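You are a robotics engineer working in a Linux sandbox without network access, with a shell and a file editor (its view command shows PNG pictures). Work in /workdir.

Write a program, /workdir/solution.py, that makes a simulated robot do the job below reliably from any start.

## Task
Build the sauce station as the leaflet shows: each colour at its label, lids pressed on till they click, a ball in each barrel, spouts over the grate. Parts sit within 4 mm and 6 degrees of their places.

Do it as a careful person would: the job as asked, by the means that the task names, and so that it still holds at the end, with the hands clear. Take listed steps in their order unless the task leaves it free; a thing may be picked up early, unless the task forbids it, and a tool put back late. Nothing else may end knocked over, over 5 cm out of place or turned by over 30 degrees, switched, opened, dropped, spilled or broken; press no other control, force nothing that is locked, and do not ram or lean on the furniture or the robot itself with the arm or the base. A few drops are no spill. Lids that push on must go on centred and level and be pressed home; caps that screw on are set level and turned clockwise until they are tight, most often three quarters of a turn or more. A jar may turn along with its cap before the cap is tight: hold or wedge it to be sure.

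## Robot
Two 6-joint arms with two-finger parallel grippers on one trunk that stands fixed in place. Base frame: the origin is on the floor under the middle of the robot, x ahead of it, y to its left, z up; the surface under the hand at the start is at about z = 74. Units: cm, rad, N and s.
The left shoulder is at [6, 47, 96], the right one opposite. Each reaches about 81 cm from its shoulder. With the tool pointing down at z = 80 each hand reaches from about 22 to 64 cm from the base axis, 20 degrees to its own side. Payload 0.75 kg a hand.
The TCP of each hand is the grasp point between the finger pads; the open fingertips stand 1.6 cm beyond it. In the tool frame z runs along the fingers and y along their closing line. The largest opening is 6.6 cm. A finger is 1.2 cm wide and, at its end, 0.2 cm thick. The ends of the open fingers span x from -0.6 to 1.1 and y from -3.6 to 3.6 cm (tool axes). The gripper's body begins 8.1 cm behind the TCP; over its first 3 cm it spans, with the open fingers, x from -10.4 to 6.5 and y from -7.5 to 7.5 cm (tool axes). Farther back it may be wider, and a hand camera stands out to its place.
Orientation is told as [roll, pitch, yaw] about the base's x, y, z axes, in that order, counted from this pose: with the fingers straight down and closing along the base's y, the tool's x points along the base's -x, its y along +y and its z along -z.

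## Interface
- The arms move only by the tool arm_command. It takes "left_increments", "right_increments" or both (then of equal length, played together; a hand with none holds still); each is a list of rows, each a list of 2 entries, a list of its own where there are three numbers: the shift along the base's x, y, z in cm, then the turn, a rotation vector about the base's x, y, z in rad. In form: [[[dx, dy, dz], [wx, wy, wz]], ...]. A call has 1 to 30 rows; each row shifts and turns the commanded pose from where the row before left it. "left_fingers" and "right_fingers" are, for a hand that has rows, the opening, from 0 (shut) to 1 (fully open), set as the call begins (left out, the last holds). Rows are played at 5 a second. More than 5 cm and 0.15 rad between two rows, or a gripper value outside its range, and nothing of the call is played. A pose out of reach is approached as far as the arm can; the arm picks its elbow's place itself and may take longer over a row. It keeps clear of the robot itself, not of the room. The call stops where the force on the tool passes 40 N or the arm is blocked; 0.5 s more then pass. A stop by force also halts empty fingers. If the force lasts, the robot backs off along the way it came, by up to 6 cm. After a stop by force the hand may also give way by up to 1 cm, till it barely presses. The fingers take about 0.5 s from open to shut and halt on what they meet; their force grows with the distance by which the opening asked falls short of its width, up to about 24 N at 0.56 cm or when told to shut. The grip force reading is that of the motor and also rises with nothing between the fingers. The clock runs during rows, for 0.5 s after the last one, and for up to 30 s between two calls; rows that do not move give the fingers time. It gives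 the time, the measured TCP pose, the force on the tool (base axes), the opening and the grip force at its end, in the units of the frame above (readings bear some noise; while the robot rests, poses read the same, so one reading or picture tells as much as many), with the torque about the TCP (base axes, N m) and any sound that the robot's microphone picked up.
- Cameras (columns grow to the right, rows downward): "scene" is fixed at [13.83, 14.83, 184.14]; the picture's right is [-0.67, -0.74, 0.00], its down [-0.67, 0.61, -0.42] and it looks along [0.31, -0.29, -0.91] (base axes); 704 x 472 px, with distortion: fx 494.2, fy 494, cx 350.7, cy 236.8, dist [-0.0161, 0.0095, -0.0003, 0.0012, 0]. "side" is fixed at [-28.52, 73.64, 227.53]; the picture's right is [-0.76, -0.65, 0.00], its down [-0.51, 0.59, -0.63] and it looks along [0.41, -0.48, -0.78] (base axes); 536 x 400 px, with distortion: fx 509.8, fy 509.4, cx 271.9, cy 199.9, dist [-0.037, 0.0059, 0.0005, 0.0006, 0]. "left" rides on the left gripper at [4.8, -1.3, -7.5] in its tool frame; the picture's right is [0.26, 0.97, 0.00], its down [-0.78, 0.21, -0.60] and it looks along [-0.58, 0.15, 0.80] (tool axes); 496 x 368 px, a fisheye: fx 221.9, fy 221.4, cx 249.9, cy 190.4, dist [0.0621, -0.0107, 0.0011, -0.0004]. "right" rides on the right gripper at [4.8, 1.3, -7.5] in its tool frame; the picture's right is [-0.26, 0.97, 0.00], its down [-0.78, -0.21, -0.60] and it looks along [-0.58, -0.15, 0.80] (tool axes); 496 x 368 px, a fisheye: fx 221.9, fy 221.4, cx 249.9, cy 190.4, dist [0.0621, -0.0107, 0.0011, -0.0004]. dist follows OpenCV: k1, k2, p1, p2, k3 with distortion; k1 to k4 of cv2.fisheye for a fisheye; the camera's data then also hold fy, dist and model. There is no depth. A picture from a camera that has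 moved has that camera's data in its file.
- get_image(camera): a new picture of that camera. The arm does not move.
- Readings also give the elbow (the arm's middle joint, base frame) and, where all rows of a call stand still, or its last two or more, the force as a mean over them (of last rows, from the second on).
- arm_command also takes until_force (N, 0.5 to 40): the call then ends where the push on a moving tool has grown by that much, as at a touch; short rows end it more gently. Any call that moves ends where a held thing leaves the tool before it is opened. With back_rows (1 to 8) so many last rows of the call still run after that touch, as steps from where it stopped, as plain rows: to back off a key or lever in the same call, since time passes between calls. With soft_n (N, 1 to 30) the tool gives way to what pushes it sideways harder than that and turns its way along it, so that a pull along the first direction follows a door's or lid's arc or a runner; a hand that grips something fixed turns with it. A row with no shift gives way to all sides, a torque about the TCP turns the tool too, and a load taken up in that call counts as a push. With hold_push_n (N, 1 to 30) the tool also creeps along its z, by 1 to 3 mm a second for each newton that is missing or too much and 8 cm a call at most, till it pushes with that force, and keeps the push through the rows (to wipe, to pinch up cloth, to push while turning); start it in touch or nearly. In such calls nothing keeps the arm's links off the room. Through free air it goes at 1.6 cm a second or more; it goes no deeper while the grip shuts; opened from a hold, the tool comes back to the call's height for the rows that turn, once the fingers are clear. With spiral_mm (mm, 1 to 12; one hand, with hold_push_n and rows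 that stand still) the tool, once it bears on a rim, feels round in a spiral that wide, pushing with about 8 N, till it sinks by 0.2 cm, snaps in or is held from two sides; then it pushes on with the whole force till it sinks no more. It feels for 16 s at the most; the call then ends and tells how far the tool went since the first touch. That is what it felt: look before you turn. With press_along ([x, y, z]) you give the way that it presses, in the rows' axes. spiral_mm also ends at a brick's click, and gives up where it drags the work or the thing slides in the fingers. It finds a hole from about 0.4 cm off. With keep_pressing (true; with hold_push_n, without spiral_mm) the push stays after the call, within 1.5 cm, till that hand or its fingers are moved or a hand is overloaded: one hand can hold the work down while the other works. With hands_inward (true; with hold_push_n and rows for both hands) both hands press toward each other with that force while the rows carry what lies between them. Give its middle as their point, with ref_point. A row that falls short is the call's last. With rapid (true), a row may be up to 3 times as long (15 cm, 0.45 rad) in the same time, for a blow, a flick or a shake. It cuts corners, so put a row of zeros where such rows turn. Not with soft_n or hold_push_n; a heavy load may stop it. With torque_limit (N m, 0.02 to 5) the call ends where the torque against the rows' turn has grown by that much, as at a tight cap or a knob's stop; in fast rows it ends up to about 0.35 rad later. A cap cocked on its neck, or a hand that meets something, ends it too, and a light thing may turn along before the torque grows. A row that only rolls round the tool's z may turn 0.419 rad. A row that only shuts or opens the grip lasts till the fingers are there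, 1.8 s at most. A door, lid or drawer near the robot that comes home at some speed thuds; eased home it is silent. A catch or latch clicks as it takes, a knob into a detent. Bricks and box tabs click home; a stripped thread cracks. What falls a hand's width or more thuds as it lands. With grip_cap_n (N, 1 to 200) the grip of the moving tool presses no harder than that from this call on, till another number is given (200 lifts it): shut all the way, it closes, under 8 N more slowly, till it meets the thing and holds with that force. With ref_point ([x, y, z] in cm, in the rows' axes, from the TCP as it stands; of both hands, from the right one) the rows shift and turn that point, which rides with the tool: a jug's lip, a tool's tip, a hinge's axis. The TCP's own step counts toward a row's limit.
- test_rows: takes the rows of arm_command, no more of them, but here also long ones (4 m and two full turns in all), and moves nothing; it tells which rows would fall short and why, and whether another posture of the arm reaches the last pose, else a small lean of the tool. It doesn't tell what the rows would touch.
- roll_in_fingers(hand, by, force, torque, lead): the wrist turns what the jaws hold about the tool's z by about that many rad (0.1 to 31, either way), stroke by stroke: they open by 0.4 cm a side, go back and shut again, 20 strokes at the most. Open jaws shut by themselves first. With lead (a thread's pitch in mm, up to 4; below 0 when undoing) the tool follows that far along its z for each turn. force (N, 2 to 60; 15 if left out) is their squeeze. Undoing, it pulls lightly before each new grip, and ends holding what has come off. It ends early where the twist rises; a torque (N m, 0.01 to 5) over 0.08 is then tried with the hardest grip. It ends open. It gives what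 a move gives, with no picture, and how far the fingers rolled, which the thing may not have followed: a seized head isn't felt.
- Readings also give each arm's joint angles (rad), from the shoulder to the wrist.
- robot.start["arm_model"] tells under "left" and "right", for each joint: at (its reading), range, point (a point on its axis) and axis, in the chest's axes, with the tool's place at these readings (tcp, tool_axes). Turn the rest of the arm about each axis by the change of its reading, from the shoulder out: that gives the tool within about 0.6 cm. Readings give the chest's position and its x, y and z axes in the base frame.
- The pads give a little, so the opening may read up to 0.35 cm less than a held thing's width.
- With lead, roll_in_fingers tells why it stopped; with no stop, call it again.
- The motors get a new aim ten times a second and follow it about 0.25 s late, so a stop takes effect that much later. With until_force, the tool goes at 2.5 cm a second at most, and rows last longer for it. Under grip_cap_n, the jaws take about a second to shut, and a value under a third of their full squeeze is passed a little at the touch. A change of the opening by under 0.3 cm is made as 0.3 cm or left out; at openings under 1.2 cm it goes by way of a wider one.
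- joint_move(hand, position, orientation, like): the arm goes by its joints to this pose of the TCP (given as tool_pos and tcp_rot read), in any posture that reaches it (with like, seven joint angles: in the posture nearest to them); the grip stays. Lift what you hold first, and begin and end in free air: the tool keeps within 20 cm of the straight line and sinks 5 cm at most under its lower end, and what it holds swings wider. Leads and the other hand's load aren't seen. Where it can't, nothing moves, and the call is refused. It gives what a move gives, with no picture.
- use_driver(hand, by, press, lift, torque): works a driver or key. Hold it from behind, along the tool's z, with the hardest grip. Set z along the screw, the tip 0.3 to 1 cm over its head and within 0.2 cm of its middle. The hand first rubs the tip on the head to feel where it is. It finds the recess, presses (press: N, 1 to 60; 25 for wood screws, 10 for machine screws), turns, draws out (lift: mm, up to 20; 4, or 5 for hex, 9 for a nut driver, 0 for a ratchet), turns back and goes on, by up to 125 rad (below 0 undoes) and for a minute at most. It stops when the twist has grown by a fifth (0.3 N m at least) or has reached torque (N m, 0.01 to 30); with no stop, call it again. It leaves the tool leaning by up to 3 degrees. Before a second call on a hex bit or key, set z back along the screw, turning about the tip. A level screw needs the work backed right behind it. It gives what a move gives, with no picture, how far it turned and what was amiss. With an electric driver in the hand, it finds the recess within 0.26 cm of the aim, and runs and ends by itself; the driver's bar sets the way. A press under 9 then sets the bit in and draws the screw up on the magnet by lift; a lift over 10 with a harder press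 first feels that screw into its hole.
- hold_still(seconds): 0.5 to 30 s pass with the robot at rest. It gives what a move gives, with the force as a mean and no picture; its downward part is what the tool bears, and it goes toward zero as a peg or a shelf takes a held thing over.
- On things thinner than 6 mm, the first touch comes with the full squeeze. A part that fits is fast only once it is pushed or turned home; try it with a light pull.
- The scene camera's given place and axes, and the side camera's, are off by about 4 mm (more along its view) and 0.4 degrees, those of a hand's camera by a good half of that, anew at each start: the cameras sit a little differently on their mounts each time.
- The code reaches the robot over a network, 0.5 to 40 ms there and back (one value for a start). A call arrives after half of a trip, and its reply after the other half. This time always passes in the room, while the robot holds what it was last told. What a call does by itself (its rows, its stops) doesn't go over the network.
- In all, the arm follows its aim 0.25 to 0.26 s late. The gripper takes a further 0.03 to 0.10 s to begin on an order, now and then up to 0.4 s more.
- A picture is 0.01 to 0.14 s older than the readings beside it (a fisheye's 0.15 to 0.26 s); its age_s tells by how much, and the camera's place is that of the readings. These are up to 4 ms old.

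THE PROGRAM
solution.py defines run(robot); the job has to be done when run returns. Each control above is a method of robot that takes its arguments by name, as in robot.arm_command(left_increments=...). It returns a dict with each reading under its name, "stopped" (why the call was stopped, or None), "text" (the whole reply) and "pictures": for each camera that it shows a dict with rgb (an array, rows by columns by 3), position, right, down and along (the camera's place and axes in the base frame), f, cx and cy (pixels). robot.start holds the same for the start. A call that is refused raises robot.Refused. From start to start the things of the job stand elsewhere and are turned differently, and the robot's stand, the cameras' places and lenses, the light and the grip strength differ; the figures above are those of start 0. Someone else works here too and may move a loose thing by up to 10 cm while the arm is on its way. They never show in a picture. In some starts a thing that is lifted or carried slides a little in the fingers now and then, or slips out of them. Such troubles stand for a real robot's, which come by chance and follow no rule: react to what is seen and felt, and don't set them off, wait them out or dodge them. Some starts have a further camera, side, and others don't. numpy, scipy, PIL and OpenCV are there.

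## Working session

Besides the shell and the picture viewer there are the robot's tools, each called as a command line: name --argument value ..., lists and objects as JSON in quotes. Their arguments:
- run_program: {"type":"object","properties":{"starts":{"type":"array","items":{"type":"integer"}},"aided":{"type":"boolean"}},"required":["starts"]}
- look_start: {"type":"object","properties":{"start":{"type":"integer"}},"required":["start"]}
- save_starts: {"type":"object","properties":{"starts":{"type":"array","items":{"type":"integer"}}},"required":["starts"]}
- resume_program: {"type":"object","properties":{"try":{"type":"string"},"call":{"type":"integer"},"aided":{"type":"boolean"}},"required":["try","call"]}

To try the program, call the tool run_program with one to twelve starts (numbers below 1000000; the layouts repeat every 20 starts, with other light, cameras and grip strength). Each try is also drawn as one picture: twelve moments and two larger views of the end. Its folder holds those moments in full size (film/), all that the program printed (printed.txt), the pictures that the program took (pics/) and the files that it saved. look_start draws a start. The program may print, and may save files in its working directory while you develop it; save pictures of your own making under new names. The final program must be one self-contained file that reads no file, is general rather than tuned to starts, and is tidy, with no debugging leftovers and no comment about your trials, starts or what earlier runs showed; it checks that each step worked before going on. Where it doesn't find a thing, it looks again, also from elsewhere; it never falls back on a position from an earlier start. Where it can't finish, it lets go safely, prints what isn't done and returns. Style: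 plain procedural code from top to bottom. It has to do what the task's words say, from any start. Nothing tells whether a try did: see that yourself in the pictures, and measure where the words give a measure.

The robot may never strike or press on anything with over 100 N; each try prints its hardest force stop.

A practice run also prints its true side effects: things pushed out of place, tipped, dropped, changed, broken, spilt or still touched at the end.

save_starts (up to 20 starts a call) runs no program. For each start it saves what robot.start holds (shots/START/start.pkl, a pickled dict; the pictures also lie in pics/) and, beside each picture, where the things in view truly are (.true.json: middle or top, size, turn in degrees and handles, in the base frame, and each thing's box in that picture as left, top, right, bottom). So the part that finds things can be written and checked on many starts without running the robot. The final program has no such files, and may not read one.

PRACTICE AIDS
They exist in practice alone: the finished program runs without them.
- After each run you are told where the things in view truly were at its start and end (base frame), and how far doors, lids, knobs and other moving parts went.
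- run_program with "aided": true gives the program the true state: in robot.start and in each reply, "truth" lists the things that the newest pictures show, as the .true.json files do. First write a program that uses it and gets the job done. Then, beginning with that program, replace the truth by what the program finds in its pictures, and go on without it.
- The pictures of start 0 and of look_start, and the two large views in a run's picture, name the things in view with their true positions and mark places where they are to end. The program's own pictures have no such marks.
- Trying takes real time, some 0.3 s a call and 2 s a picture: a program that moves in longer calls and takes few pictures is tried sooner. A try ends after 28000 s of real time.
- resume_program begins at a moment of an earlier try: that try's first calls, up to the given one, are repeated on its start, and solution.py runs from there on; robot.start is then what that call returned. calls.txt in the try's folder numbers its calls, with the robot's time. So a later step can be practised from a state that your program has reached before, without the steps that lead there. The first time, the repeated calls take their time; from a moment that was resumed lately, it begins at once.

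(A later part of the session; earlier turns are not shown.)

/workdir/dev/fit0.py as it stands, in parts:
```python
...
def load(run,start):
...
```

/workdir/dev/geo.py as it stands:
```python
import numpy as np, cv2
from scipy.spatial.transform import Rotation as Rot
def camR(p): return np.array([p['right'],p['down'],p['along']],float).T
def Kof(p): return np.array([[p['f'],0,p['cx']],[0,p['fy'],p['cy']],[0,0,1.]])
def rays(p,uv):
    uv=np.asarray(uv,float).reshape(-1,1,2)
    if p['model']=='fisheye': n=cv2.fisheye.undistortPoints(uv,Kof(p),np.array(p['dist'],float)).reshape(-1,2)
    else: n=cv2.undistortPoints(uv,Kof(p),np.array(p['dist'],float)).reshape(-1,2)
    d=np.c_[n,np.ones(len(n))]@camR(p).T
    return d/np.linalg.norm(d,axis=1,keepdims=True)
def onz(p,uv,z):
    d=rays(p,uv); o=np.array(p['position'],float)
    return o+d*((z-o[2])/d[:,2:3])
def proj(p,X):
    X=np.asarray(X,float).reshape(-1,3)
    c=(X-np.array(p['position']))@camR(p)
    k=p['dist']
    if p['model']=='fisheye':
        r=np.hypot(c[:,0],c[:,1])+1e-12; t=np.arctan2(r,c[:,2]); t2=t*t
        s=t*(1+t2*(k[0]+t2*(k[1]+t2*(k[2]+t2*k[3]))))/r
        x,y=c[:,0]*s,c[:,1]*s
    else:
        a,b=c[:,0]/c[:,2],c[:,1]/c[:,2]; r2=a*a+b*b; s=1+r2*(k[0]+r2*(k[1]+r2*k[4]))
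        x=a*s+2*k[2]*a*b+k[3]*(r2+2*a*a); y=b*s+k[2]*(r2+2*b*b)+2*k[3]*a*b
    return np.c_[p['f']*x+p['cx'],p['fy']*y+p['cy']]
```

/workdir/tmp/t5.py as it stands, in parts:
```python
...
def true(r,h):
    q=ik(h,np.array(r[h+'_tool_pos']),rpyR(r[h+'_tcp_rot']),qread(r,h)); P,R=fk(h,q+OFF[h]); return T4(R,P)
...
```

```bash
cd /workdir; cat dev/fit0.py; cat dev/ba.py; cat dev/mont.py; cat solution.py | tail -80
```

```text
import numpy as np, cv2, pickle, json
from scipy.spatial.transform import Rotation as Rot
from kin import *
from geo import camR
def T4(R,p): M=np.eye(4); M[:3,:3]=R; M[:3,3]=p; return M
def ex(v): return T4(cv2.Rodrigues(np.array(v[3:6],float))[0],v[:3])
def lg(M): return np.r_[M[:3,3],Rot.from_matrix(M[:3,:3]).as_rotvec()]
inv=np.linalg.inv
def ap(M,P): return P@M[:3,:3].T+M[:3,3]
def pix(p,c):
    k=p['dist']
    if p['model']=='fisheye':
        r=np.hypot(c[:,0],c[:,1])+1e-12; t=np.arctan2(r,c[:,2]); t2=t*t
        s=t*(1+t2*(k[0]+t2*(k[1]+t2*(k[2]+t2*k[3]))))/r
        x,y=c[:,0]*s,c[:,1]*s
    else:
        a,b=c[:,0]/c[:,2],c[:,1]/c[:,2]; r2=a*a+b*b; s=1+r2*(k[0]+r2*(k[1]+r2*k[4]))
        x=a*s+2*k[2]*a*b+k[3]*(r2+2*a*a); y=b*s+k[2]*(r2+2*b*b)+2*k[3]*a*b
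    return np.c_[p['f']*x+p['cx'],p['fy']*y+p['cy']]
D=dict(sL=13.5,sH=6.6,sB=7.65,sF=-0.85,hy=3.4,hp=8.6,hr=3.05,tL=13.0,tF=-7.65,tH=1.6,rL=12.2,rF=-7.2,rB=-1.6,rZ=1.2,
 lbW=3.3,lb0=3.3,lb1=5.9,
 jr=2.75,ji=2.45,lr=2.75,li=1.3,l0=0.7,l1=1.6,
 br=1.15,nr=1.2,bi=0.85,fr=1.8,f0=9.9,f1=10.3,kr=1.55,kh=3.2,
 pr=1.8,p0=7.6,p1=9.5,rr=0.75,qr=1.2,qh=3.2,sz=8.6,sy=7.0,sr=0.5,
 wr=1.7,w1=4.5,gL=12,gW=2.5,gH=1.8,ar=0.75,
 Lx0=-13,Lx1=13,Ly0=-4,Ly1=23,Lz=0.8,Rx0=-10.5,Rx1=17,Ry0=-11,Ry1=15,Rz=0.8,
 gx=13.8,gy=2.6,ly=9.5,lp=8.4)
def rect(x0,x1,y0,y1,z,c=0.,n=40): return [('line',(x0+c,y,z),(x1-c,y,z),n) for y in(y0,y1)]+[('line',(x,y0+c,z),(x,y1-c,z),n//2) for x in(x0,x1)]
def model(kind,D):
    g=type('G',(),D)
    if kind=='station':
        E=rect(-g.sL,g.sL,g.sF,g.sB,g.sH,.5)+[('ring',g.hr,(x,g.hy,g.sH),36) for x in(-g.hp,0,g.hp)]
        E+=[('line',(-g.tL,g.tF,g.tH),(g.tL,g.tF,g.tH),40)]+[('line',(s*g.tL,g.tF,g.tH),(s*g.tL,g.sF,g.tH),12) for s in(-1,1)]
        E+=rect(-g.rL,g.rL,g.rF,g.rB,g.rZ,.2,30)
        E+=[('line',(-g.tL,g.tF,0),(g.tL,g.tF,0),30)]+[('line',(s*g.sL,g.sF,0),(s*g.sL,g.sB,0),12) for s in(-1,1)]
        for x in(-g.hp,0,g.hp): E+=[('line',(x-g.lbW,g.sF,z),(x+g.lbW,g.sF,z),10) for z in(g.lb0,g.lb1)]+[('line',(x+s*g.lbW,g.sF,g.lb0),(x+s*g.lbW,g.sF,g.lb1),5) for s in(-1,1)]
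        S=[('box',(-g.sL,g.sF,0),(g.sL,g.sB,g.sH)),('box',(-g.tL,g.tF,0),(g.tL,g.sF,g.rZ)),('box',(-g.tL,g.tF,0),(g.tL,g.rF-.05,g.tH)),('box',(-g.tL,g.tF,0),(-g.rL-.05,g.sF,g.tH)),('box',(g.rL+.05,g.tF,0),(g.tL,g.sF,g.tH)),('box',(-g.tL,g.rB+.05,0),(g.tL,g.sF,g.tH))]
    if kind=='jar':
        E=[('ring',g.jr,(0,0,10),40),('ring',g.ji,(0,0,10),30),('ring',g.jr,(0,0,0),30),('side',g.jr,0.2,9.8,16)]; S=[('cyl',g.jr,0,10)]
    if kind=='lid':
        E=[('ring',g.lr,(0,0,g.l1),40),('ring',g.li,(0,0,g.l1),24),('ring',g.lr,(0,0,g.l0),40)]; S=[('cyl',g.lr,g.l0,g.l1)]
    if kind=='barrel':
        E=[('ring',g.nr,(0,0,12),24),('ring',g.bi,(0,0,12),20),('ring',g.fr,(0,0,g.f1),30),('ring',g.fr,(0,0,g.f0),30),('side',g.br,0,g.f0,16),('side',g.nr,g.f1+.1,11.9,5)]; S=[('cyl',g.br,0,g.f0),('cyl',g.nr,g.f1,12),('cyl',g.fr,g.f0,g.f1)]
    if kind=='plunger':
        E=[('ring',g.pr,(0,0,g.p1),30),('ring',g.pr,(0,0,g.p0),30),('side',g.pr,g.p0+.2,g.p1-.2,4),('side',g.rr,0,g.p0,14),('rod',g.sr,(0,-2,g.sz),(0,-g.sy+.5,g.sz),10)]; S=[('cyl',g.rr,0,g.p0),('cyl',g.pr,g.p0,g.p1),('box',(-.35,-g.sy,g.sz-.35),(.35,0,g.sz+.35))]
    if kind=='spring':
        E=[('ring',g.wr,(0,0,g.w1-.15),30)]; S=[('cyl',g.wr,0,g.w1-.15)]
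    if kind=='ball':
        E=[('ball',g.ar,20)]; S=[('cyl',.5,-.5,.5)]
    if kind=='grate':
        E=rect(-g.gL,g.gL,-g.gW,g.gW,g.gH,.3,30)+rect(-g.gL,g.gL,-g.gW,g.gW,0,.3,30); S=[('box',(-g.gL,-g.gW,0),(g.gL,g.gW,g.gH))]
    if kind=='ltray': E=rect(g.Lx0,g.Lx1,g.Ly0,g.Ly1,g.Lz,1.2,40); S=[]
    if kind=='rtray': E=rect(g.Rx0,g.Rx1,g.Ry0,g.Ry1,g.Rz,1.2,40); S=[]
    if kind=='ksock': E=[('ring',g.kr,(0,0,g.kh),24),('ring',g.kr,(0,0,0),24),('side',g.kr,.1,g.kh-.1,6)]; S=[('cyl',g.kr,0,g.kh)]
    if kind=='qsock': E=[('ring',g.qr,(0,0,g.qh),24),('ring',g.qr,(0,0,0),24),('side',g.qr,.1,g.qh-.1,6)]; S=[('cyl',g.qr,0,g.qh)]
    return E,S
def samples(E,eye):
    P=[];T=[];I=[]
    for i,e in enumerate(E):
        n=e[-1]; u=(np.arange(n)+.5)/n
        if e[0]=='line':
            a,b=np.array(e[1],float),np.array(e[2],float); p=a+u[:,None]*(b-a); t=np.tile((b-a)/np.linalg.norm(b-a),(n,1))
        elif e[0]=='ring':
            c,s=np.cos(2*np.pi*u),np.sin(2*np.pi*u); p=np.c_[c,s,0*c]*e[1]+e[2]; t=np.c_[-s,c,0*c]
        elif e[0]=='ball':
            d=np.linalg.norm(eye); w=eye/d; a=np.cross(w,[.3,.5,.8]); a/=np.linalg.norm(a); b=np.cross(w,a); c,s=np.cos(2*np.pi*u)[:,None],np.sin(2*np.pi*u)[:,None]
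            k=e[1]/d; p=e[1]*(k*w+np.sqrt(1-k*k)*(c*a+s*b)); t=c*b-s*a
        else:
            a,b=(np.array([0,0,e[2]],float),np.array([0,0,e[3]],float)) if e[0]=='side' else (np.array(e[2],float),np.array(e[3],float))
            ax=(b-a)/np.linalg.norm(b-a); w=eye-a; w-=ax*(w@ax); d=np.linalg.norm(w); w/=d; k=min(e[1]/d,.99); v=np.cross(ax,w)*np.sqrt(1-k*k)
            m=a+u[:,None]*(b-a); p=np.r_[m+e[1]*(k*w+v),m+e[1]*(k*w-v)]; t=np.tile(ax,(2*n,1))
        P.append(p);T.append(t);I.append(np.full(len(p),i))
    return np.vstack(P),np.vstack(T),np.concatenate(I)
def hidden(S,P,eye,m):
    d=eye-P; out=np.zeros(len(P),bool); d=np.where(abs(d)<1e-9,1e-9,d)
    for s in S:
        if s[0]=='box':
            a=(np.array(s[1])-m-P)/d; b=(np.array(s[2])+m-P)/d; lo=np.minimum(a,b).max(1); hi=np.maximum(a,b).min(1)
        else:
            a=(s[2]-m-P[:,2])/d[:,2]; b=(s[3]+m-P[:,2])/d[:,2]
            A=(d[:,:2]**2).sum(1); B=(P[:,:2]*d[:,:2]).sum(1); C=(P[:,:2]**2).sum(1)-(s[1]+m)**2; q=B*B-A*C; r=np.sqrt(np.maximum(q,0))
            lo=np.maximum(np.minimum(a,b),(-B-r)/A); hi=np.where(q>0,np.minimum(np.maximum(a,b),(-B+r)/A),-1)
        out|=(hi>np.maximum(lo,0))&(lo<1)
    return out
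def prep(p):
    im=np.sqrt(p['rgb'].astype(np.float32)+8)*16
    p['im']=cv2.GaussianBlur(im,(0,0),0.7); return p
def visible(p,C,objs,D):
    out=[]; mods=[model(o['kind'],D) for o in objs]; Wi=[inv(o['T']) for o in objs]; Ci=inv(C)
    for k,o in enumerate(objs):
        eye=ap(Wi[k],C[:3,3]); P,T,I=samples(mods[k][0],eye); M=Ci@o['T']; c=ap(M,P); uv=pix(p,c); h,w=p['mask'].shape
        ok=(c[:,2]>1)&(uv[:,0]>3)&(uv[:,0]<w-4)&(uv[:,1]>3)&(uv[:,1]<h-4)
        ok[ok]=p['mask'][uv[ok,1].astype(int),uv[ok,0].astype(int)]
        if not ok.any(): continue
        ok&=~hidden(mods[k][1],P,eye,-.03)
        W=ap(o['T'],P)
        for j in range(len(objs)):
            if j!=k and mods[j][1] and ok.any(): ok[ok]=~hidden(mods[j][1],ap(Wi[j],W[ok]),ap(Wi[j],C[:3,3]),-.03)
        t=pix(p,ap(M,P+.01*T))-uv; t/=np.linalg.norm(t,axis=1,keepdims=True)+1e-12
        idx=np.nonzero(ok)[0]
        if len(idx): out.append(dict(k=k,idx=idx,uv=uv[idx],n=np.c_[t[idx,1],-t[idx,0]],P=P[idx],I=I[idx]))
    return out
def profile(p,uv,n,L):
    s=np.arange(-L-1,L+1.01,.5); t=np.c_[-n[:,1],n[:,0]]; pr=0
    for o in(-1.2,0,1.2):
        q=(uv+o*t)[:,None,:]+s[None,:,None]*n[:,None,:]
        pr=pr+cv2.remap(p['im'],q[...,0].astype(np.float32),q[...,1].astype(np.float32),cv2.INTER_LINEAR,borderMode=cv2.BORDER_REPLICATE)/3
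    g=np.linalg.norm(pr[:,2:]-pr[:,:-2],axis=2)
    return s[1:-1],g
def search(p,uv,n,L):
    s,g=profile(p,uv,n,L); m=g[:,1:-1]; pk=(m>=g[:,:-2])&(m>g[:,2:])&(m>3)
    sc=pk*np.sqrt(m)*np.exp(-.5*(s[1:-1]/(.6*L))**2); j=sc.argmax(1); r=np.arange(len(uv)); ok=sc[r,j]>0
    a,b,c=g[r,j],g[r,j+1],g[r,j+2]
    return s[j+1]+.25*(a-c)/np.minimum(a-2*b+c,-1e-6),ok,b
def track(p,C,objs,D,Ls=(12,8,5,3,3),sig=(1,1,1,.08,.08,.08),C0=None):
    if C0 is None: C0=C
    for L in Ls:
        V=visible(p,C,objs,D)
        if not V: return C,0,0
        uv=np.vstack([v['uv'] for v in V]); n=np.vstack([v['n'] for v in V]); W=np.vstack([ap(objs[v['k']]['T'],v['P']) for v in V])
        d,ok,g=search(p,uv,n,L); tg=uv+d[:,None]*n
        for it in range(3):
            f=lambda C:((pix(p,ap(inv(C),W))-tg)*n).sum(1)
            r=f(C); J=np.array([(f(C@ex(e*1e-4))-r)/1e-4 for e in np.eye(6)]).T
            sc=max(.5,L*.25); w=ok/(1+(r/sc)**2)**2/sc**2/4; Pi=np.diag(1/np.array(sig)**2)
            C=C@ex(-np.linalg.solve(J.T@(w[:,None]*J)+Pi,J.T@(w*r)+Pi@lg(inv(C0)@C)))
    return C,(ok&(abs(f(C))<1)).mean(),len(ok)
def draw(p,C,objs,D,s=2,flip=True):
    im=cv2.resize((255*(p['rgb'][...,::-1]/255.)**.75).astype(np.uint8),None,fx=s,fy=s,interpolation=cv2.INTER_CUBIC)
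    for v in visible(p,C,objs,D):
        for u in v['uv']: cv2.circle(im,tuple(np.round(((u+.5)*s-.5)*16).astype(int)),12,(0,255,0),-1,cv2.LINE_AA,4)
    return im[::-1,::-1] if flip else im
def world(T,D):
    O=[]
    def add(kind,c,z,yaw,name=''): O.append(dict(kind=kind,T=T4(Rz(np.radians(yaw)),[c[0],c[1],z]),name=name))
    g=lambda n:sorted([t for t in T if n in t['name']],key=lambda t:-t['centre'][1])
    t=g('station')[0]; add('station',t['centre'],74,t['yaw'])
    for t in g('jar'): add('jar',t['centre'],74.4,0,t['name'])
    for t in g('barrel'): add('barrel',t['centre'],74.4,0); add('ksock',t['centre'],74.4,0)
    for t in g('spring'): add('spring',t['centre'],74.4,0)
    for t in g('ball'): add('ball',t['centre'],75.25,0)
    for t in g('plunger'):
        a=np.radians(t['yaw']); c=np.array(t['centre'][:2])+3.05*np.array([-np.sin(a),np.cos(a)]); add('plunger',c,74.4,t['yaw'],t['name']); add('qsock',c,74.4,0)
    for kind,n in(('ltray','ball'),('rtray','barrel')):
        b=np.array([t['centre'] for t in g(n)]); v=b[2]-b[0]; add(kind,b.mean(0),74,np.degrees(np.arctan2(v[1],v[0])))
    L,R=O[-2]['T'],O[-1]['T']
    for x in(-1,0,1): add('lid',ap(L,np.array([x*D['lp'],D['ly'],0])),74.4,0)
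    add('grate',ap(R,np.array([D['gx'],D['gy'],0])),74.4,np.degrees(np.arctan2(R[1,0],R[0,0]))+90)
    return O
def load(run,start):
    L=pickle.load(open(f'runs/{run}_start{start}/log.pkl','rb')); out=[]
    for c in('left','right','scene'):
        ims=[l[2]['pictures'][c]['rgb'].max(2) for l in L if l[1]==c]
        if not ims: continue
        m=np.percentile(ims,92,axis=0)>62 if c!='scene' else np.ones(ims[0].shape,bool)
        m=cv2.erode(cv2.morphologyEx(m.astype(np.uint8),cv2.MORPH_OPEN,np.ones((15,15))),np.ones((9,9)))>0
        for i,l in enumerate(L):
            if l[1]==c: p=prep(l[2]['pictures'][c]); p.update(mask=m,cam=c,r=l[3],i=i,C0=T4(Rot.from_matrix(camR(p)).as_matrix(),p['position'])); out.append(p)
    return sorted(out,key=lambda p:p['i']),json.load(open(f'shots/{start}/pics/000_scene.true.json'))['things']
import sys;sys.path.insert(0,'dev')
from fit0 import *
np.set_printoptions(precision=2,suppress=True,linewidth=220)
def ba(sets,D,L,free,verbose=True):
    # sets: list of (Ps,O); p['C'] current
    names=[k for k in free]; nd=len(names); off=nd; 
    for Ps,O in sets:
        for o in O: o['o']=off; off+=6; o.setdefault('T0',o['T'].copy())
        for p in Ps: p['o']=off; off+=6
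    H=np.zeros((off,off)); b=np.zeros(off); cnt=np.zeros(nd)
    kinds={o['kind'] for Ps,O in sets for o in O}
    M0={k:model(k,D)[0] for k in kinds}; MD={k:[] for k in kinds}
    for j,nm in enumerate(names):
        D2=dict(D); D2[nm]+=1e-3
        for k in kinds:
            E=model(k,D2)[0]
            if E!=M0[k]: MD[k].append((j,E))
    for Ps,O in sets:
        for p in Ps:
            C=p['C']; inl=tot=0
            if not p.get('bad'):
              for v in visible(p,C,O,D):
                o=O[v['k']]; d,ok,g=search(p,v['uv'],v['n'],L); n=v['n']; r=-d; M=inv(C)@o['T']
                f=lambda M,P:((pix(p,ap(M,P))-v['uv'])*n).sum(1)
                J=[f(inv(ex(e*1e-4))@M,v['P'])/1e-4 for e in np.eye(6)]+[f(M@ex(e*1e-4),v['P'])/1e-4 for e in np.eye(6)]
                ix=list(range(p['o'],p['o']+6))+list(range(o['o'],o['o']+6)); eye=inv(M)[:3,3]
                for j,E in MD[o['kind']]: J.append(f(M,samples(E,eye)[0][v['idx']])/1e-3); ix.append(j)
                J=np.array(J).T; sc=max(.5,L*.25); w=ok/(1+(r/sc)**2)**2/sc**2/4
                H[np.ix_(ix,ix)]+=J.T@(w[:,None]*J); b[ix]+=J.T@(w*r); inl+=(ok&(abs(d)<1)).sum(); tot+=len(d)
            p['inl']=inl/max(tot,1)
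            i=slice(p['o'],p['o']+6); Pi=np.diag(1/np.array([1,1,1,.08,.08,.08])**2); H[i,i]+=Pi; b[i]+=Pi@lg(inv(p['C0'])@C)
        for o in O:
            s={'lid':[1,1,.001,1e-4,1e-4,1e-4],'grate':[1,1,.001,1e-4,1e-4,.05],'station':[.03,.03,.001,1e-4,1e-4,.006],'plunger':[.1,.1,.03,.03,.03,.03],'qsock':[.2,.2,.001,1e-4,1e-4,1e-4],'ltray':[.02,.02,.001,1e-4,1e-4,.005],'rtray':[.02,.02,.001,1e-4,1e-4,.005],'ball':[.03,.03,.03,1e-4,1e-4,1e-4]}.get(o['kind'],[.03,.03,.001,1e-4,1e-4,1e-4])
            i=slice(o['o'],o['o']+6); Pi=np.diag(1/np.array(s)**2); H[i,i]+=Pi; b[i]+=Pi@lg(inv(o['T0'])@o['T'])
    H[np.arange(nd),np.arange(nd)]+=4
    x=-np.linalg.solve(H,b)
    for j,nm in enumerate(names): D[nm]+=x[j]
    for Ps,O in sets:
        for o in O: o['T']=o['T']@ex(x[o['o']:o['o']+6])
        for p in Ps: p['C']=p['C']@ex(x[p['o']:p['o']+6])
def multi(p,O,D,n,rng,C=None):
    best=None
    for k in range(n):
        C1=(p['C0'] if C is None else C)@ex(rng.normal(size=6)*[.3,.3,.3,.04,.04,.04]*(k>0))
        C1,s,m=track(p,C1,O,D,C0=p['C0'],Ls=(14,10,7,5,3))
        if best is None or s>best[0]: best=(s,C1)
    p['C']=best[1]; p['inl']=best[0]
if __name__=='__main__':
    rng=np.random.default_rng(0); sets=[]
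    D.update(Lx0=-13.3,Lx1=13.7,Ly0=-4.5,Ly1=22.5,Rx0=-9.5,Rx1=17,Ry0=-11.5,Ry1=16.3,gx=13.3,p0=7.4,p1=9.3,sz=8.4)
    for s in(1,0):
        Ps,T=load('004',s); O=world(T,D)
        if s==1: O[-3]['T'][:2,3]+=[1.9,-.7]
        for p in Ps: multi(p,O,D,3,rng)
        sets.append((Ps,O))
    free=[k for k in D if k not in('gx','gy','ly','lp','w1')]
    for L in(8,8,6,6,5,4): ba(sets,D,L,free)
    pickle.dump((sets,D),open('tmp/ba.pkl','wb'))
    print({k:round(float(v),2) for k,v in D.items()})
    for Ps,O in sets: print(np.array([p['inl'] for p in Ps]))
import sys,cv2,numpy as np
# usage: mont.py out cols scale rot files...
out,cols,sc,rot=sys.argv[1],int(sys.argv[2]),float(sys.argv[3]),int(sys.argv[4])
ims=[]
for f in sys.argv[5:]:
    im=cv2.imread(f)
    if rot: im=im[::-1,::-1].copy()
    if ims: im=cv2.resize(im,ims[0].shape[1::-1],interpolation=cv2.INTER_CUBIC)
    else: im=cv2.resize(im,None,fx=sc,fy=sc,interpolation=cv2.INTER_CUBIC)
    cv2.putText(im,f.split('/')[-1][:-4],(4,14),0,0.5,(0,255,0),1)
    ims.append(im)
while len(ims)%cols: ims.append(ims[0]*0)
cv2.imwrite(out,np.vstack([np.hstack(ims[i:i+cols]) for i in range(0,len(ims),cols)]))
import numpy as np
from scipy.spatial.transform import Rotation as Rot
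R0=np.diag([-1.,1.,-1.])
def rpyR(r): return Rot.from_euler('xyz',r).as_matrix()@R0
def Rz(a): c,s=np.cos(a),np.sin(a); return np.array([[c,-s,0],[s,c,0],[0,0,1.]])
def Ry(a): c,s=np.cos(a),np.sin(a); return np.array([[c,0,s],[0,1,0],[-s,0,c]])
def Rx(a): c,s=np.cos(a),np.sin(a); return np.array([[1,0,0],[0,c,-s],[0,s,c]])
SH={'left':np.array([6,47,96.]),'right':np.array([6,-47,96.])}
SG={'left':np.array([-1,1,1,-1,1,-1.]),'right':np.ones(6)}
LT=19.97
def qread(r,h): return np.array(r[h+'_joint angles'])[[0,1,3,4,5,6]]*SG[h]
def fk(h,q):
    A=Rz(q[0])@Ry(q[1]); e=SH[h]+A@[6,0,30]; B=A@Ry(q[2]); w=e+B@[0,0,30]
    R=B@Rz(q[3])@Ry(q[4])@Rz(q[5])
    return w+LT*R[:,2],R
def ik(h,p,R,like):
    w=p-LT*R[:,2]-SH[h]; r=np.hypot(w[0],w[1]); d=np.linalg.norm(w); L=np.hypot(6,30); o=np.arctan2(6,30)
    c=(d*d-L*L-900)/(60*L)
    if c>1: return None
    b=np.arccos(c); q=np.zeros(6); q[0]=np.arctan2(w[1],w[0])
    q[1]=np.arctan2(r,w[2])-np.arctan2(30*np.sin(b),L+30*c)-o; q[2]=b+o
    M=(Rz(q[0])@Ry(q[1]+q[2])).T@R
    best=None
    for s in(1,-1):
        t=q.copy(); t[4]=s*np.arccos(np.clip(M[2,2],-1,1)); t[3]=np.arctan2(s*M[1,2],s*M[0,2]); t[5]=np.arctan2(s*M[2,1],-s*M[2,0])
        if best is None or np.abs(t-like).sum()<np.abs(best-like).sum(): best=t
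    return best
def tool(az,tilt,roll=0):
    return Rz(np.radians(az))@Ry(-np.radians(tilt))@R0@Rz(np.radians(roll))
import numpy as np, cv2, pickle, time
from scipy.spatial.transform import Rotation as Rot
R0=np.diag([-1.,1.,-1.])
def rpyR(r): return Rot.from_euler('xyz',r).as_matrix()@R0
S={}
LOG=[]
def init(robot):
    S['robot']=robot; S['r']=robot.start
    S['cmd']={h:(np.array(robot.start[h+'_tool_pos']),rpyR(robot.start[h+'_tcp_rot'])) for h in('left','right')}
def pose(h): return np.array(S['r'][h+'_tool_pos']),rpyR(S['r'][h+'_tcp_rot'])
def go(h,p,R,step=3.0,rstep=0.12,f=None,still=0,**kw):
    p0,Ra=S['cmd'][h]; p=np.array(p,float)
    w=Rot.from_matrix(R@Ra.T).as_rotvec(); d=p-p0
    n=int(max(1,np.ceil(np.linalg.norm(d)/step),np.ceil(np.linalg.norm(w)/rstep)))
    rows=[[list(d/n),list(w/n)]]*n+[[[0,0,0],[0,0,0]]]*still
    while rows:
        a={h+'_increments':rows[:30]}; rows=rows[30:]
        if f is not None: a[h+'_fingers']=f
        S['r']=S['robot'].arm_command(**a,**kw)
    S['cmd'][h]=(p,R)
    q,Q=pose(h)
    if 0: print(h,'t',S['r']['time'],'cmd',np.round(p,2),'err',np.round(q-p,2),'rot',np.round(np.degrees(Rot.from_matrix(Q@R.T).as_rotvec()),1),'F',S['r'][h+'_force'],'w',S['r'][h+'_gripper_width'],S['r']['stopped'],list(S['r'].get('pictures',{})))
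    return S['r']
def snap(c,tag=''):
    r=S['robot'].get_image(camera=c)
    LOG.append((tag,c,r,{k:v for k,v in S['r'].items() if k!='pictures'}))
    return r
def dump(): pickle.dump(LOG,open('log.pkl','wb'))
def E(roll=0,pitch=0,yaw=0): return rpyR(np.radians([roll,pitch,yaw]))
def run(robot):
    init(robot)
    def sync(h,p,R):
        S['r']=robot.joint_move(hand=h,position=list(map(float,p)),orientation=list(Rot.from_matrix(R@R0).as_euler('xyz')))
        S['cmd'][h]=(np.array(p,float),R)
    sync('left',[35,30,100],tool(-20,0)); sync('right',[38,-35,103],tool(0,0))
    go('left',[38,9,95],tool(-95,30))
    for az,f in((0,1),(45,1),(90,1),(90,0),(135,1),(180,1),(-45,1),(-90,1)):
        p=[38,-7,88]
        if az==-45: go('right',p,tool(90,0)); go('right',p,tool(0,0))
        r=go('right',p,tool(az,0),f=f,still=3); snap('left',f'{az}')
        if r['stopped']: print(r['stopped'])
    snap('scene')
    dump()
```

View /workdir/start0/pics/000_scene.png

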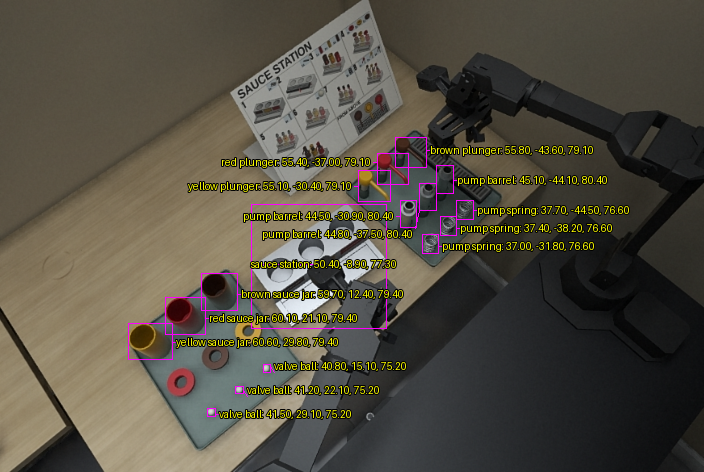

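```bash
cd /workdir; ls runs/004_start1/pics | head -60; python dev/mont.py tmp/a.png 3 1.0 1 $(ls runs/004_start1/pics/*left.png | sed -n '2p;5p;8p;11p;14p;17p') $(ls runs/004_start1/pics/*right.png | sed -n '2p;5p;8p;11p;14p;17p')
```

```text
000_left.json
000_left.png
000_right.json
000_right.png
000_scene.json
000_scene.png
000_side.json
000_side.png
003_scene.json
003_scene.png
005_right.json
005_right.png
007_right.json
007_right.png
009_right.json
009_right.png
012_right.json
012_right.png
017_right.json
017_right.png
019_right.json
019_right.png
024_right.json
024_right.png
029_right.json
029_right.png
033_right.json
033_right.png
036_right.json
036_right.png
041_right.json
041_right.png
046_right.json
046_right.png
048_right.json
048_right.png
050_right.json
050_right.png
053_right.json
053_right.png
055_right.json
055_right.png
058_right.json
058_right.png
060_right.json
060_right.png
063_right.json
063_right.png
065_right.json
065_right.png
067_right.json
067_right.png
071_left.json
071_left.png
073_left.json
073_left.png
076_left.json
076_left.png
078_left.json
078_left.png
```

View /workdir/tmp/a.png

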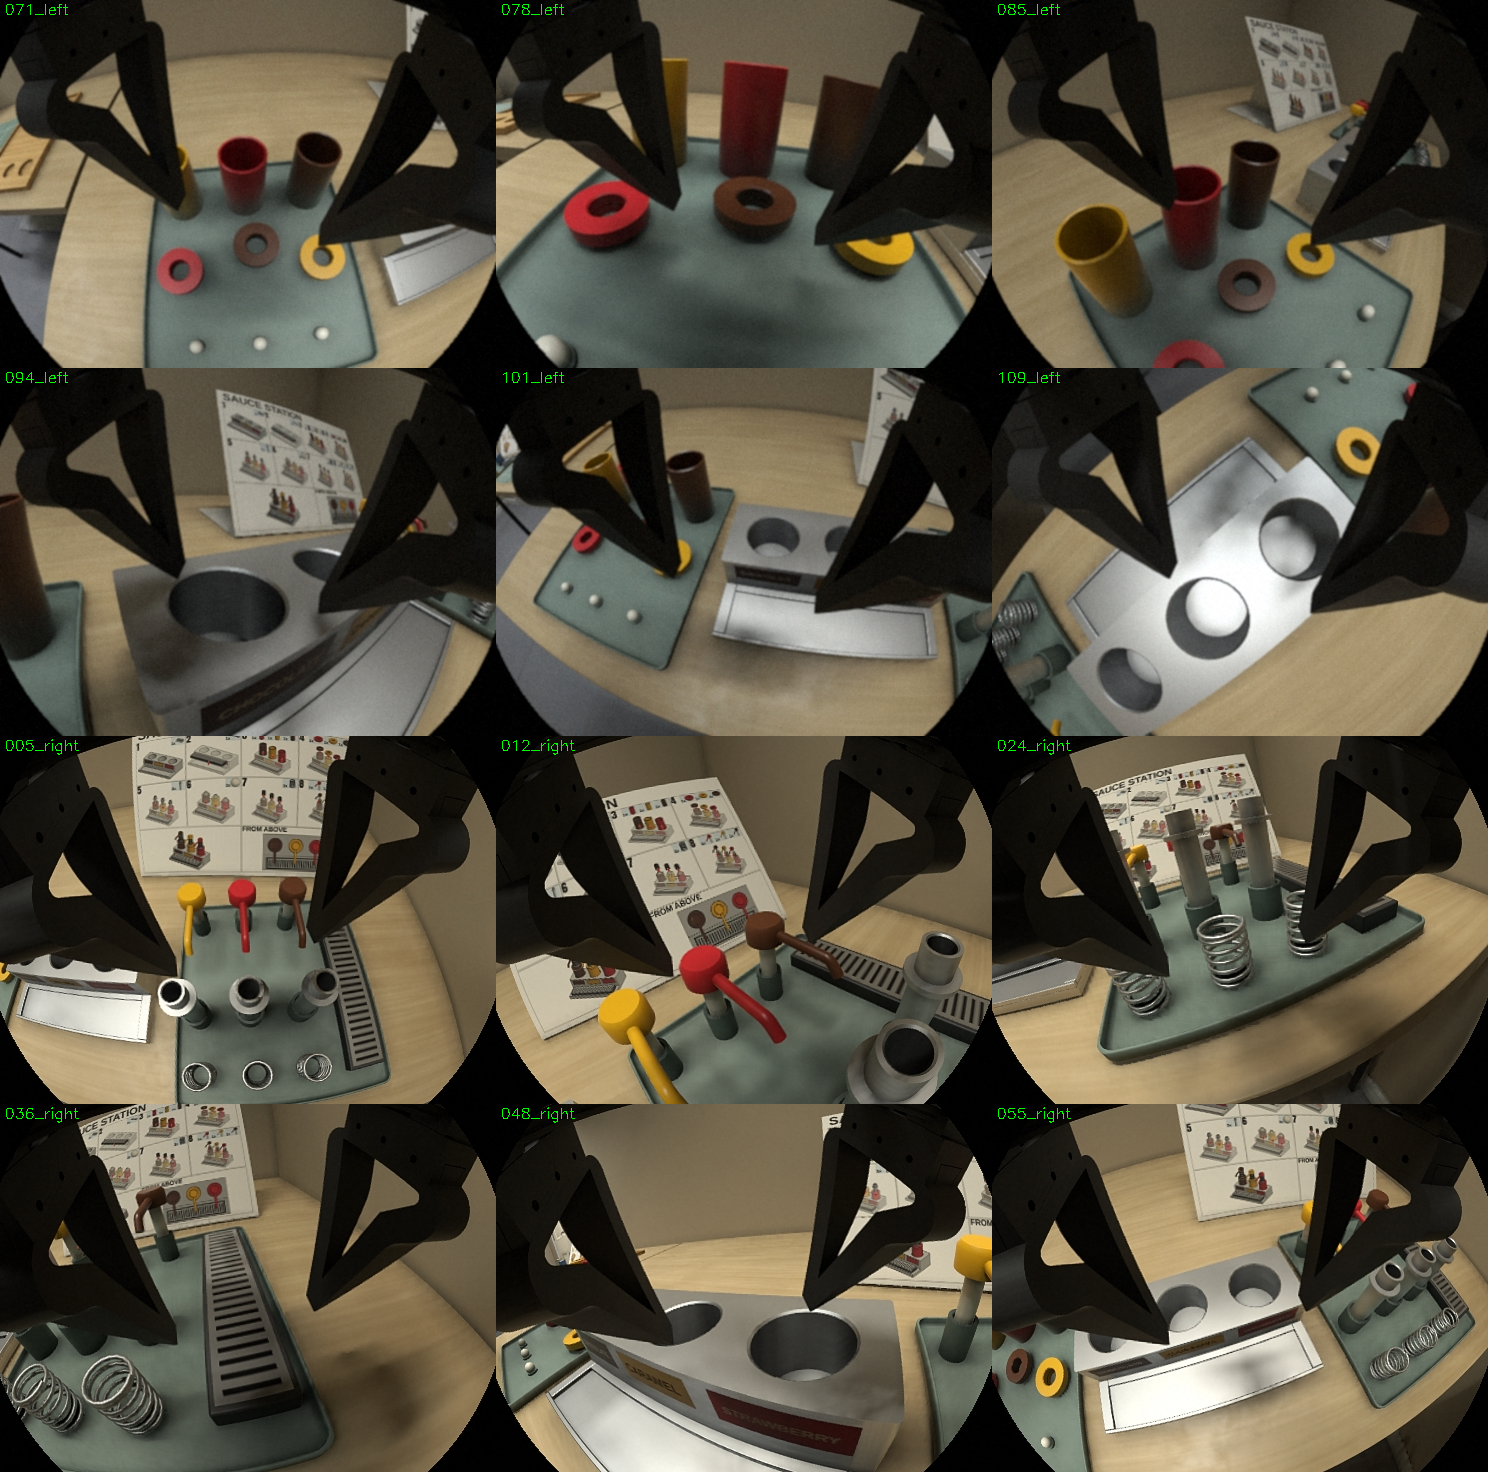

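```bash
cd /workdir; cat > dev/crop.py <<'E'
import sys,cv2,numpy as np
# usage: crop.py out cols size  file:x:y:half ... (coords in the 180-rotated picture)
out,cols,sz=sys.argv[1],int(sys.argv[2]),int(sys.argv[3]); ims=[]
for a in sys.argv[4:]:
    f,x,y,h=a.split(':'); x,y,h=int(x),int(y),int(h); im=cv2.imread(f)
    if 'scene' not in f and 'side' not in f: im=im[::-1,::-1]
    im=cv2.copyMakeBorder(im.copy(),200,200,200,200,0)[y+200-h:y+200+h,x+200-h:x+200+h]
    ims.append(cv2.resize((255*(im/255.)**.7).astype(np.uint8),(sz,sz),interpolation=cv2.INTER_CUBIC))
while len(ims)%cols: ims.append(ims[0]*0)
cv2.imwrite(out,np.vstack([np.hstack(ims[i:i+cols]) for i in range(0,len(ims),cols)]))
E
R=runs/004_start1/pics; python dev/crop.py tmp/a.png 3 460 $R/024_right.png:232:215:50 $R/036_right.png:122:290:55 $R/012_right.png:240:260:70 $R/036_right.png:255:265:75 $R/078_left.png:182:185:45 $R/078_left.png:345:225:45; python - <<'E'
import pickle,json,numpy as np
s=pickle.load(open('shots/0/start.pkl','rb'))
for j in s['arm_model']['right'] if isinstance(s['arm_model']['right'],list) else s['arm_model']['right'].items(): print(j)
SH={'l':np.array([6,47]),'r':np.array([6,-47])}
for k in range(20):
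    T=json.load(open(f'shots/{k}/pics/000_scene.true.json'))['things']; t=[t for t in T if 'station' in t['name']][0]; a=np.radians(t['yaw']); R=np.array([[np.cos(a),-np.sin(a)],[np.sin(a),np.cos(a)]])
    H=[R@[x,3.09]+t['centre'][:2] for x in(-8.6,0,8.6)]
    print(k,t['centre'],round(t['yaw']),[[round(np.linalg.norm(h-SH[s])) for h in H] for s in 'lr'])
E
```

```text
('at', [0.16493, 0.07714, 0.0, 1.64113, -0.00105, 1.43449, 0.16249])
('range', [[-3.05433, 3.05433], [-1.81514, 1.22173], [0.0, 0.0], [0.03491, 3.10669], [-3.05433, 3.05433], [-1.8326, 2.19911], [-3.05433, 3.05433]])
('point', [[6.0, -47.0, -4.81], [6.0, -47.0, 0.0], [6.0, -47.0, 0.0], [14.14, -45.65, 29.45], [33.65, -42.4, 26.51], [43.41, -40.78, 25.04], [43.29, -40.81, 14.57]])
('axis', [[0.0, 0.0, 1.0], [-0.1641, 0.9864, 0.0], [0.0, 0.0, 0.0], [-0.1641, 0.9864, 0.0], [0.9757, 0.1623, -0.147], [-0.1643, 0.9864, -0.0011], [-0.011, -0.0029, -0.9999]])
('slides', [False, False, False, False, False, False, False])
('tcp', [43.2, -40.83, 5.07])
('tool_axes', [[-0.9999, -0.0017, 0.0102], [-0.0017, 1.0, -0.0029], [-0.0102, -0.0029, -0.9999]])
0 [50.4, -8.9, 77.3] -95 [[68, 74, 80], [67, 61, 55]]
1 [43.6, -4.4, 77.3] -88 [[59, 65, 73], [65, 59, 53]]
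2 [54.0, -8.5, 77.3] -150 [[78, 76, 75], [70, 61, 53]]
3 [53.5, -4.0, 77.3] 84 [[74, 67, 62], [56, 62, 69]]
4 [56.3, -4.6, 77.3] 91 [[77, 70, 64], [58, 63, 69]]
5 [57.2, -2.6, 77.3] -90 [[68, 74, 80], [76, 70, 65]]
6 [48.7, -9.1, 77.3] -86 [[65, 72, 79], [65, 60, 55]]
7 [50.2, -3.7, 77.3] 139 [[76, 68, 59], [60, 59, 59]]
8 [46.7, -3.8, 77.3] -89 [[61, 67, 74], [68, 62, 56]]
9 [41.9, -14.2, 77.3] 166 [[79, 73, 68], [52, 46, 42]]
10 [43.7, -4.5, 77.3] -86 [[59, 66, 73], [65, 59, 54]]
11 [41.3, -3.7, 77.3] -96 [[58, 64, 70], [65, 58, 51]]
12 [45.9, -3.9, 77.3] -93 [[61, 67, 73], [67, 61, 55]]
13 [42.3, -17.1, 77.3] 167 [[82, 76, 71], [51, 45, 40]]
14 [49.7, -3.6, 77.3] 37 [[64, 64, 65], [54, 62, 71]]
15 [50.1, -3.6, 77.3] 161 [[76, 69, 62], [64, 59, 56]]
16 [51.6, 2.5, 77.3] 178 [[72, 66, 60], [71, 65, 60]]
17 [49.6, -2.9, 77.3] 14 [[60, 64, 68], [57, 64, 71]]
18 [45.2, -7.6, 77.3] 12 [[61, 64, 68], [51, 57, 65]]
19 [55.5, -3.9, 77.3] -44 [[62, 71, 80], [69, 69, 70]]
```

View /workdir/tmp/a.png

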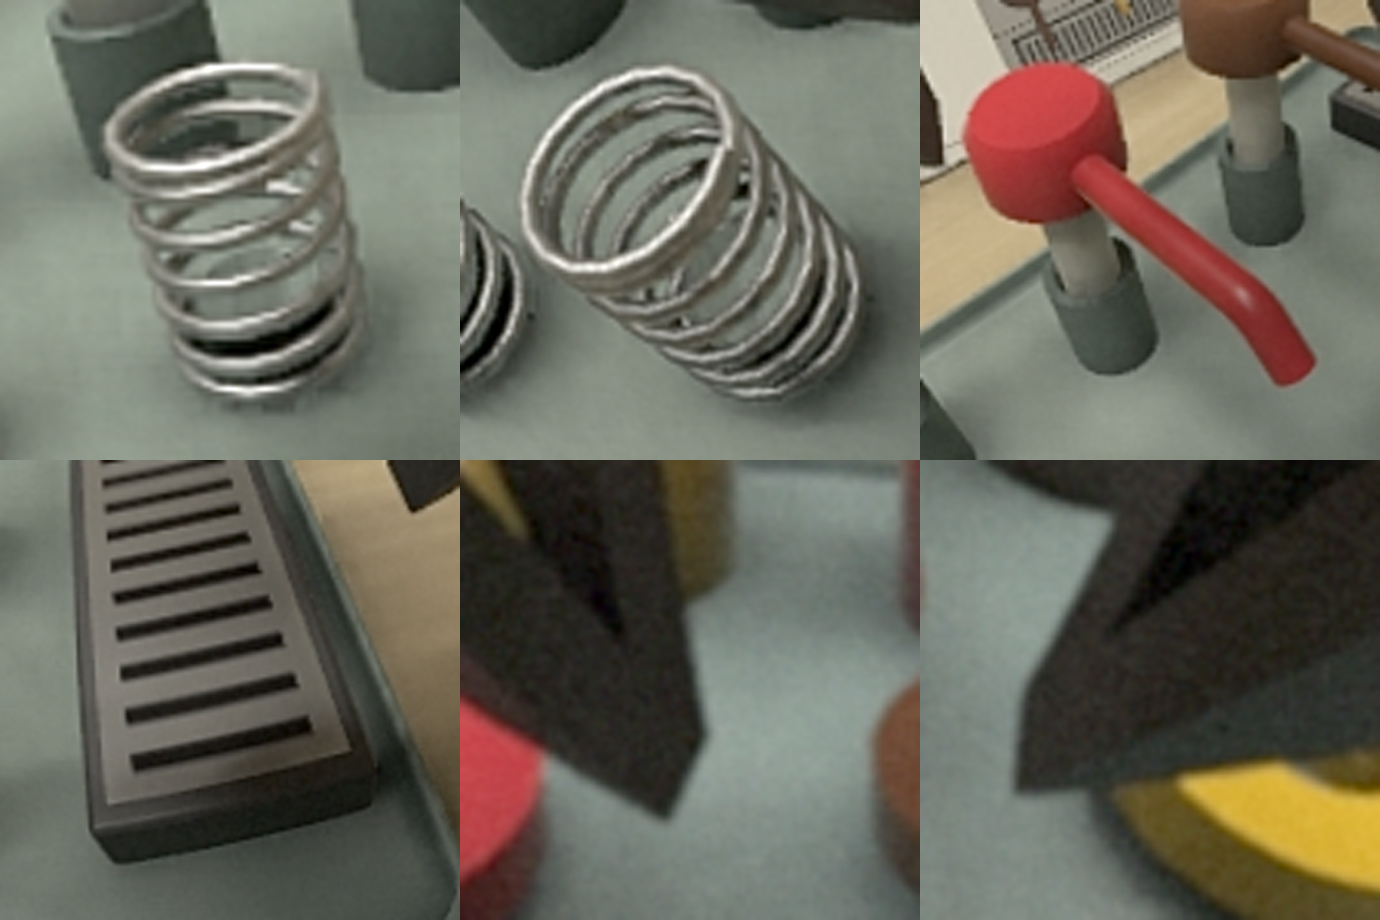

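```bash
cd /workdir; python - <<'E'
import pickle,json,numpy as np
np.set_printoptions(precision=1,suppress=True,linewidth=200)
for k in range(20):
    s=pickle.load(open(f'shots/{k}/start.pkl','rb')); p=s['pictures']['scene']
    T=json.load(open(f'shots/{k}/pics/000_scene.true.json'))['things']
    print(k,np.array(p['position']),round(p['f']),p['rgb'].shape[:2],'L',np.array(s['left_tool_pos']),'R',np.array(s['right_tool_pos']),np.degrees([s['left_tcp_rot'][2],s['right_tcp_rot'][2]]),np.array(s['chest position']),len(s['pictures']),round(s['pictures']['left']['f']))
print(s['arm_model']['left']); print(list(s)); print({k:v for k,v in s['pictures']['left'].items() if k!='rgb'})
E
ls runs/004_start1 runs/006_start1; head -12 runs/004_start1/calls.txt | cut -c1-200
```

```text
0 [ 13.8  14.8 184.1] 494 (472, 704) L [28.9 -1.1 97.2] R [ 43.2 -40.8 101.1] [-0.1  0.1] [-0. -0. 96.] 4 222
1 [ 19.2  18.7 184.4] 383 (472, 704) L [35.4  1.3 97.2] R [ 38.9 -40.2 107.5] [-0.1  0.1] [-0. -0. 96.] 4 222
2 [ 25.6  -9.9 192. ] 480 (472, 704) L [ 35.3   2.7 100.8] R [ 43.7 -40.3 106.5] [-0.1 -0.2] [-0.  0. 96.] 4 222
3 [ 34.1   0.9 186.5] 434 (472, 704) L [ 28.8   3.8 105. ] R [ 44.6 -35.2 102.4] [-0.1  0. ] [ 0.  0. 96.] 4 222
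4 [ -1.2  -3.8 214.9] 615 (472, 704) L [35.4  0.1 97.2] R [ 46.2 -36.6 100.9] [-0.1  0.1] [ 0.  0. 96.] 4 222
5 [ 40.3   4.9 187.2] 408 (472, 704) L [35.   5.1 97.2] R [ 34.8 -23.2 103.8] [ 0.  -0.1] [ 0.  0. 96.] 4 222
6 [ 28.3  -5.8 186.2] 396 (472, 704) L [ 35.3   3.1 101.9] R [ 31.5 -39.1 105.8] [-0.1  0.1] [-0.  0. 96.] 4 222
7 [ 71.  -19.1 228.9] 552 (472, 704) L [ 35.4   1.2 100.1] R [ 36.7 -32.4 104.2] [-0.1  0.1] [ 0.  0. 96.] 4 222
8 [ 35.9  15.  187. ] 404 (472, 704) L [ 28.8   3.9 105. ] R [ 36.  -28.7 110.5] [-0.1  0.1] [-0.  0. 96.] 4 222
9 [ 29.5  13.9 182.3] 410 (472, 704) L [28.9 -1.4 97.2] R [ 29.4 -39.7 101.1] [-0.1  0.1] [-0.  0. 96.] 4 222
10 [ 26.9  -2.6 188.8] 531 (472, 704) L [ 29.   -0.3 103.7] R [ 45.1 -37.4 101. ] [-0.1  0.1] [-0. -0. 96.] 4 222
11 [ 51.5 -13.  187.5] 404 (472, 704) L [28.9 -1.9 97.2] R [ 42.2 -42.9 103.4] [-0.1  0.1] [ 0. -0. 96.] 4 222
12 [ 15.8  17.3 180.4] 485 (472, 704) L [34.9  5.4 97.3] R [ 37.3 -31.6 101.6] [-0.2 -0.2] [ 0. -0. 96.] 4 222
13 [ 22.7  15.8 180.6] 400 (472, 704) L [28.8 -2.8 97.3] R [ 36.1 -47.  102.9] [-0.1 -0.2] [-0. -0. 96.] 4 222
14 [ 27.7  24.9 185.7] 422 (472, 704) L [35.4 -0.3 97.3] R [ 33.  -25.7 110.6] [0. 0.] [ 0.  0. 96.] 4 222
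15 [ 22.1  -8.7 188.6] 520 (472, 704) L [35.4  1.8 97.3] R [ 39.8 -38.6 104.7] [-0.1  0. ] [ 0.  0. 96.] 4 222
16 [ 15.3  24.5 184.5] 395 (472, 704) L [34.8  6.4 97.4] R [ 37.7 -28.7 102.2] [-0.1  0.1] [ 0.  0. 96.] 4 222
17 [  9.4  12.6 183.8] 414 (472, 704) L [35.   5.3 97.4] R [ 32.4 -32.9 107.8] [-0.1  0.1] [-0.  0. 96.] 4 222
18 [ 21.7   7.8 189.5] 356 (472, 704) L [28.6 -4.3 97.3] R [ 32.5 -45.5 103.2] [-0.1  0.1] [ 0.  0. 96.] 4 222
19 [ 26.4  16.8 186.1] 438 (472, 704) L [35.1  4.4 97.3] R [ 35.4 -30.1 110.5] [-0.1  0.1] [ 0.  0. 96.] 4 222
{'at': [0.97128, 0.60127, 0.0, 0.97162, 0.00017, 1.58511, 0.96953], 'range': [[-3.05433, 3.05433], [-1.81514, 1.22173], [0.0, 0.0], [0.03491, 3.10669], [-3.05433, 3.05433], [-1.8326, 2.19911], [-3.05433, 3.05433]], 'point': [[6.0, 47.0, -4.8], [6.0, 47.0, 0.0], [6.0, 47.0, 0.0], [18.35, 28.93, 21.37], [29.63, 12.42, 21.33], [35.28, 4.17, 21.31], [35.18, 4.31, 10.83]], 'axis': [[0.0, 0.0, -1.0], [0.8256, 0.5643, 0.0], [0.0, 0.0, 0.0], [0.8256, 0.5643, 0.0], [-0.5643, 0.8256, 0.0021], [0.8256, 0.5643, -0.0002], [0.0094, -0.0135, 0.9999]], 'slides': [False, False, False, False, False, False, False], 'tcp': [35.1, 4.44, 1.33], 'tool_axes': [[-1.0, 0.001, 0.0086], [0.0011, 0.9999, 0.0134], [-0.0086, 0.0135, -0.9999]]}
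['stopped', 'text', 'time', 'left_tool_pos', 'left_tcp_rot', 'left_force', 'left_moment', 'left_gripper_width', 'left_finger_force', 'left_joint angles', 'left_elbow', 'right_tool_pos', 'right_tcp_rot', 'right_force', 'right_moment', 'right_gripper_width', 'right_finger_force', 'right_joint angles', 'right_elbow', 'chest position', 'chest axes', 'pictures', 'arm_model']
{'position': array([ 30.4,   3.1, 104.8]), 'right': array([-0.3,  1. ,  0. ]), 'down': array([0.8, 0.2, 0.6]), 'along': array([ 0.6,  0.2, -0.8]), 'f': 221.9, 'cx': 249.9, 'cy': 190.4, 'fy': 221.4, 'dist': array([ 0.1, -0. ,  0. , -0. ]), 'model': 'fisheye', 'age_s': 0.185}
runs/004_start1:
calls.txt
film
film.png
log.pkl
pics
printed.txt
solution.py

runs/006_start1:
calls.txt
film
film.png
log.pkl
pics
printed.txt
solution.py
1 2.0 s joint_move
2 3.0 s joint_move
3 3.0 s get_image
4 4.5 s arm_command
5 4.5 s get_image
6 6.0 s arm_command
7 6.1 s get_image
8 7.6 s arm_command
9 7.6 s get_image
10 9.9 s arm_command
11 10.0 s get_image
12 10.9 s arm_command
```

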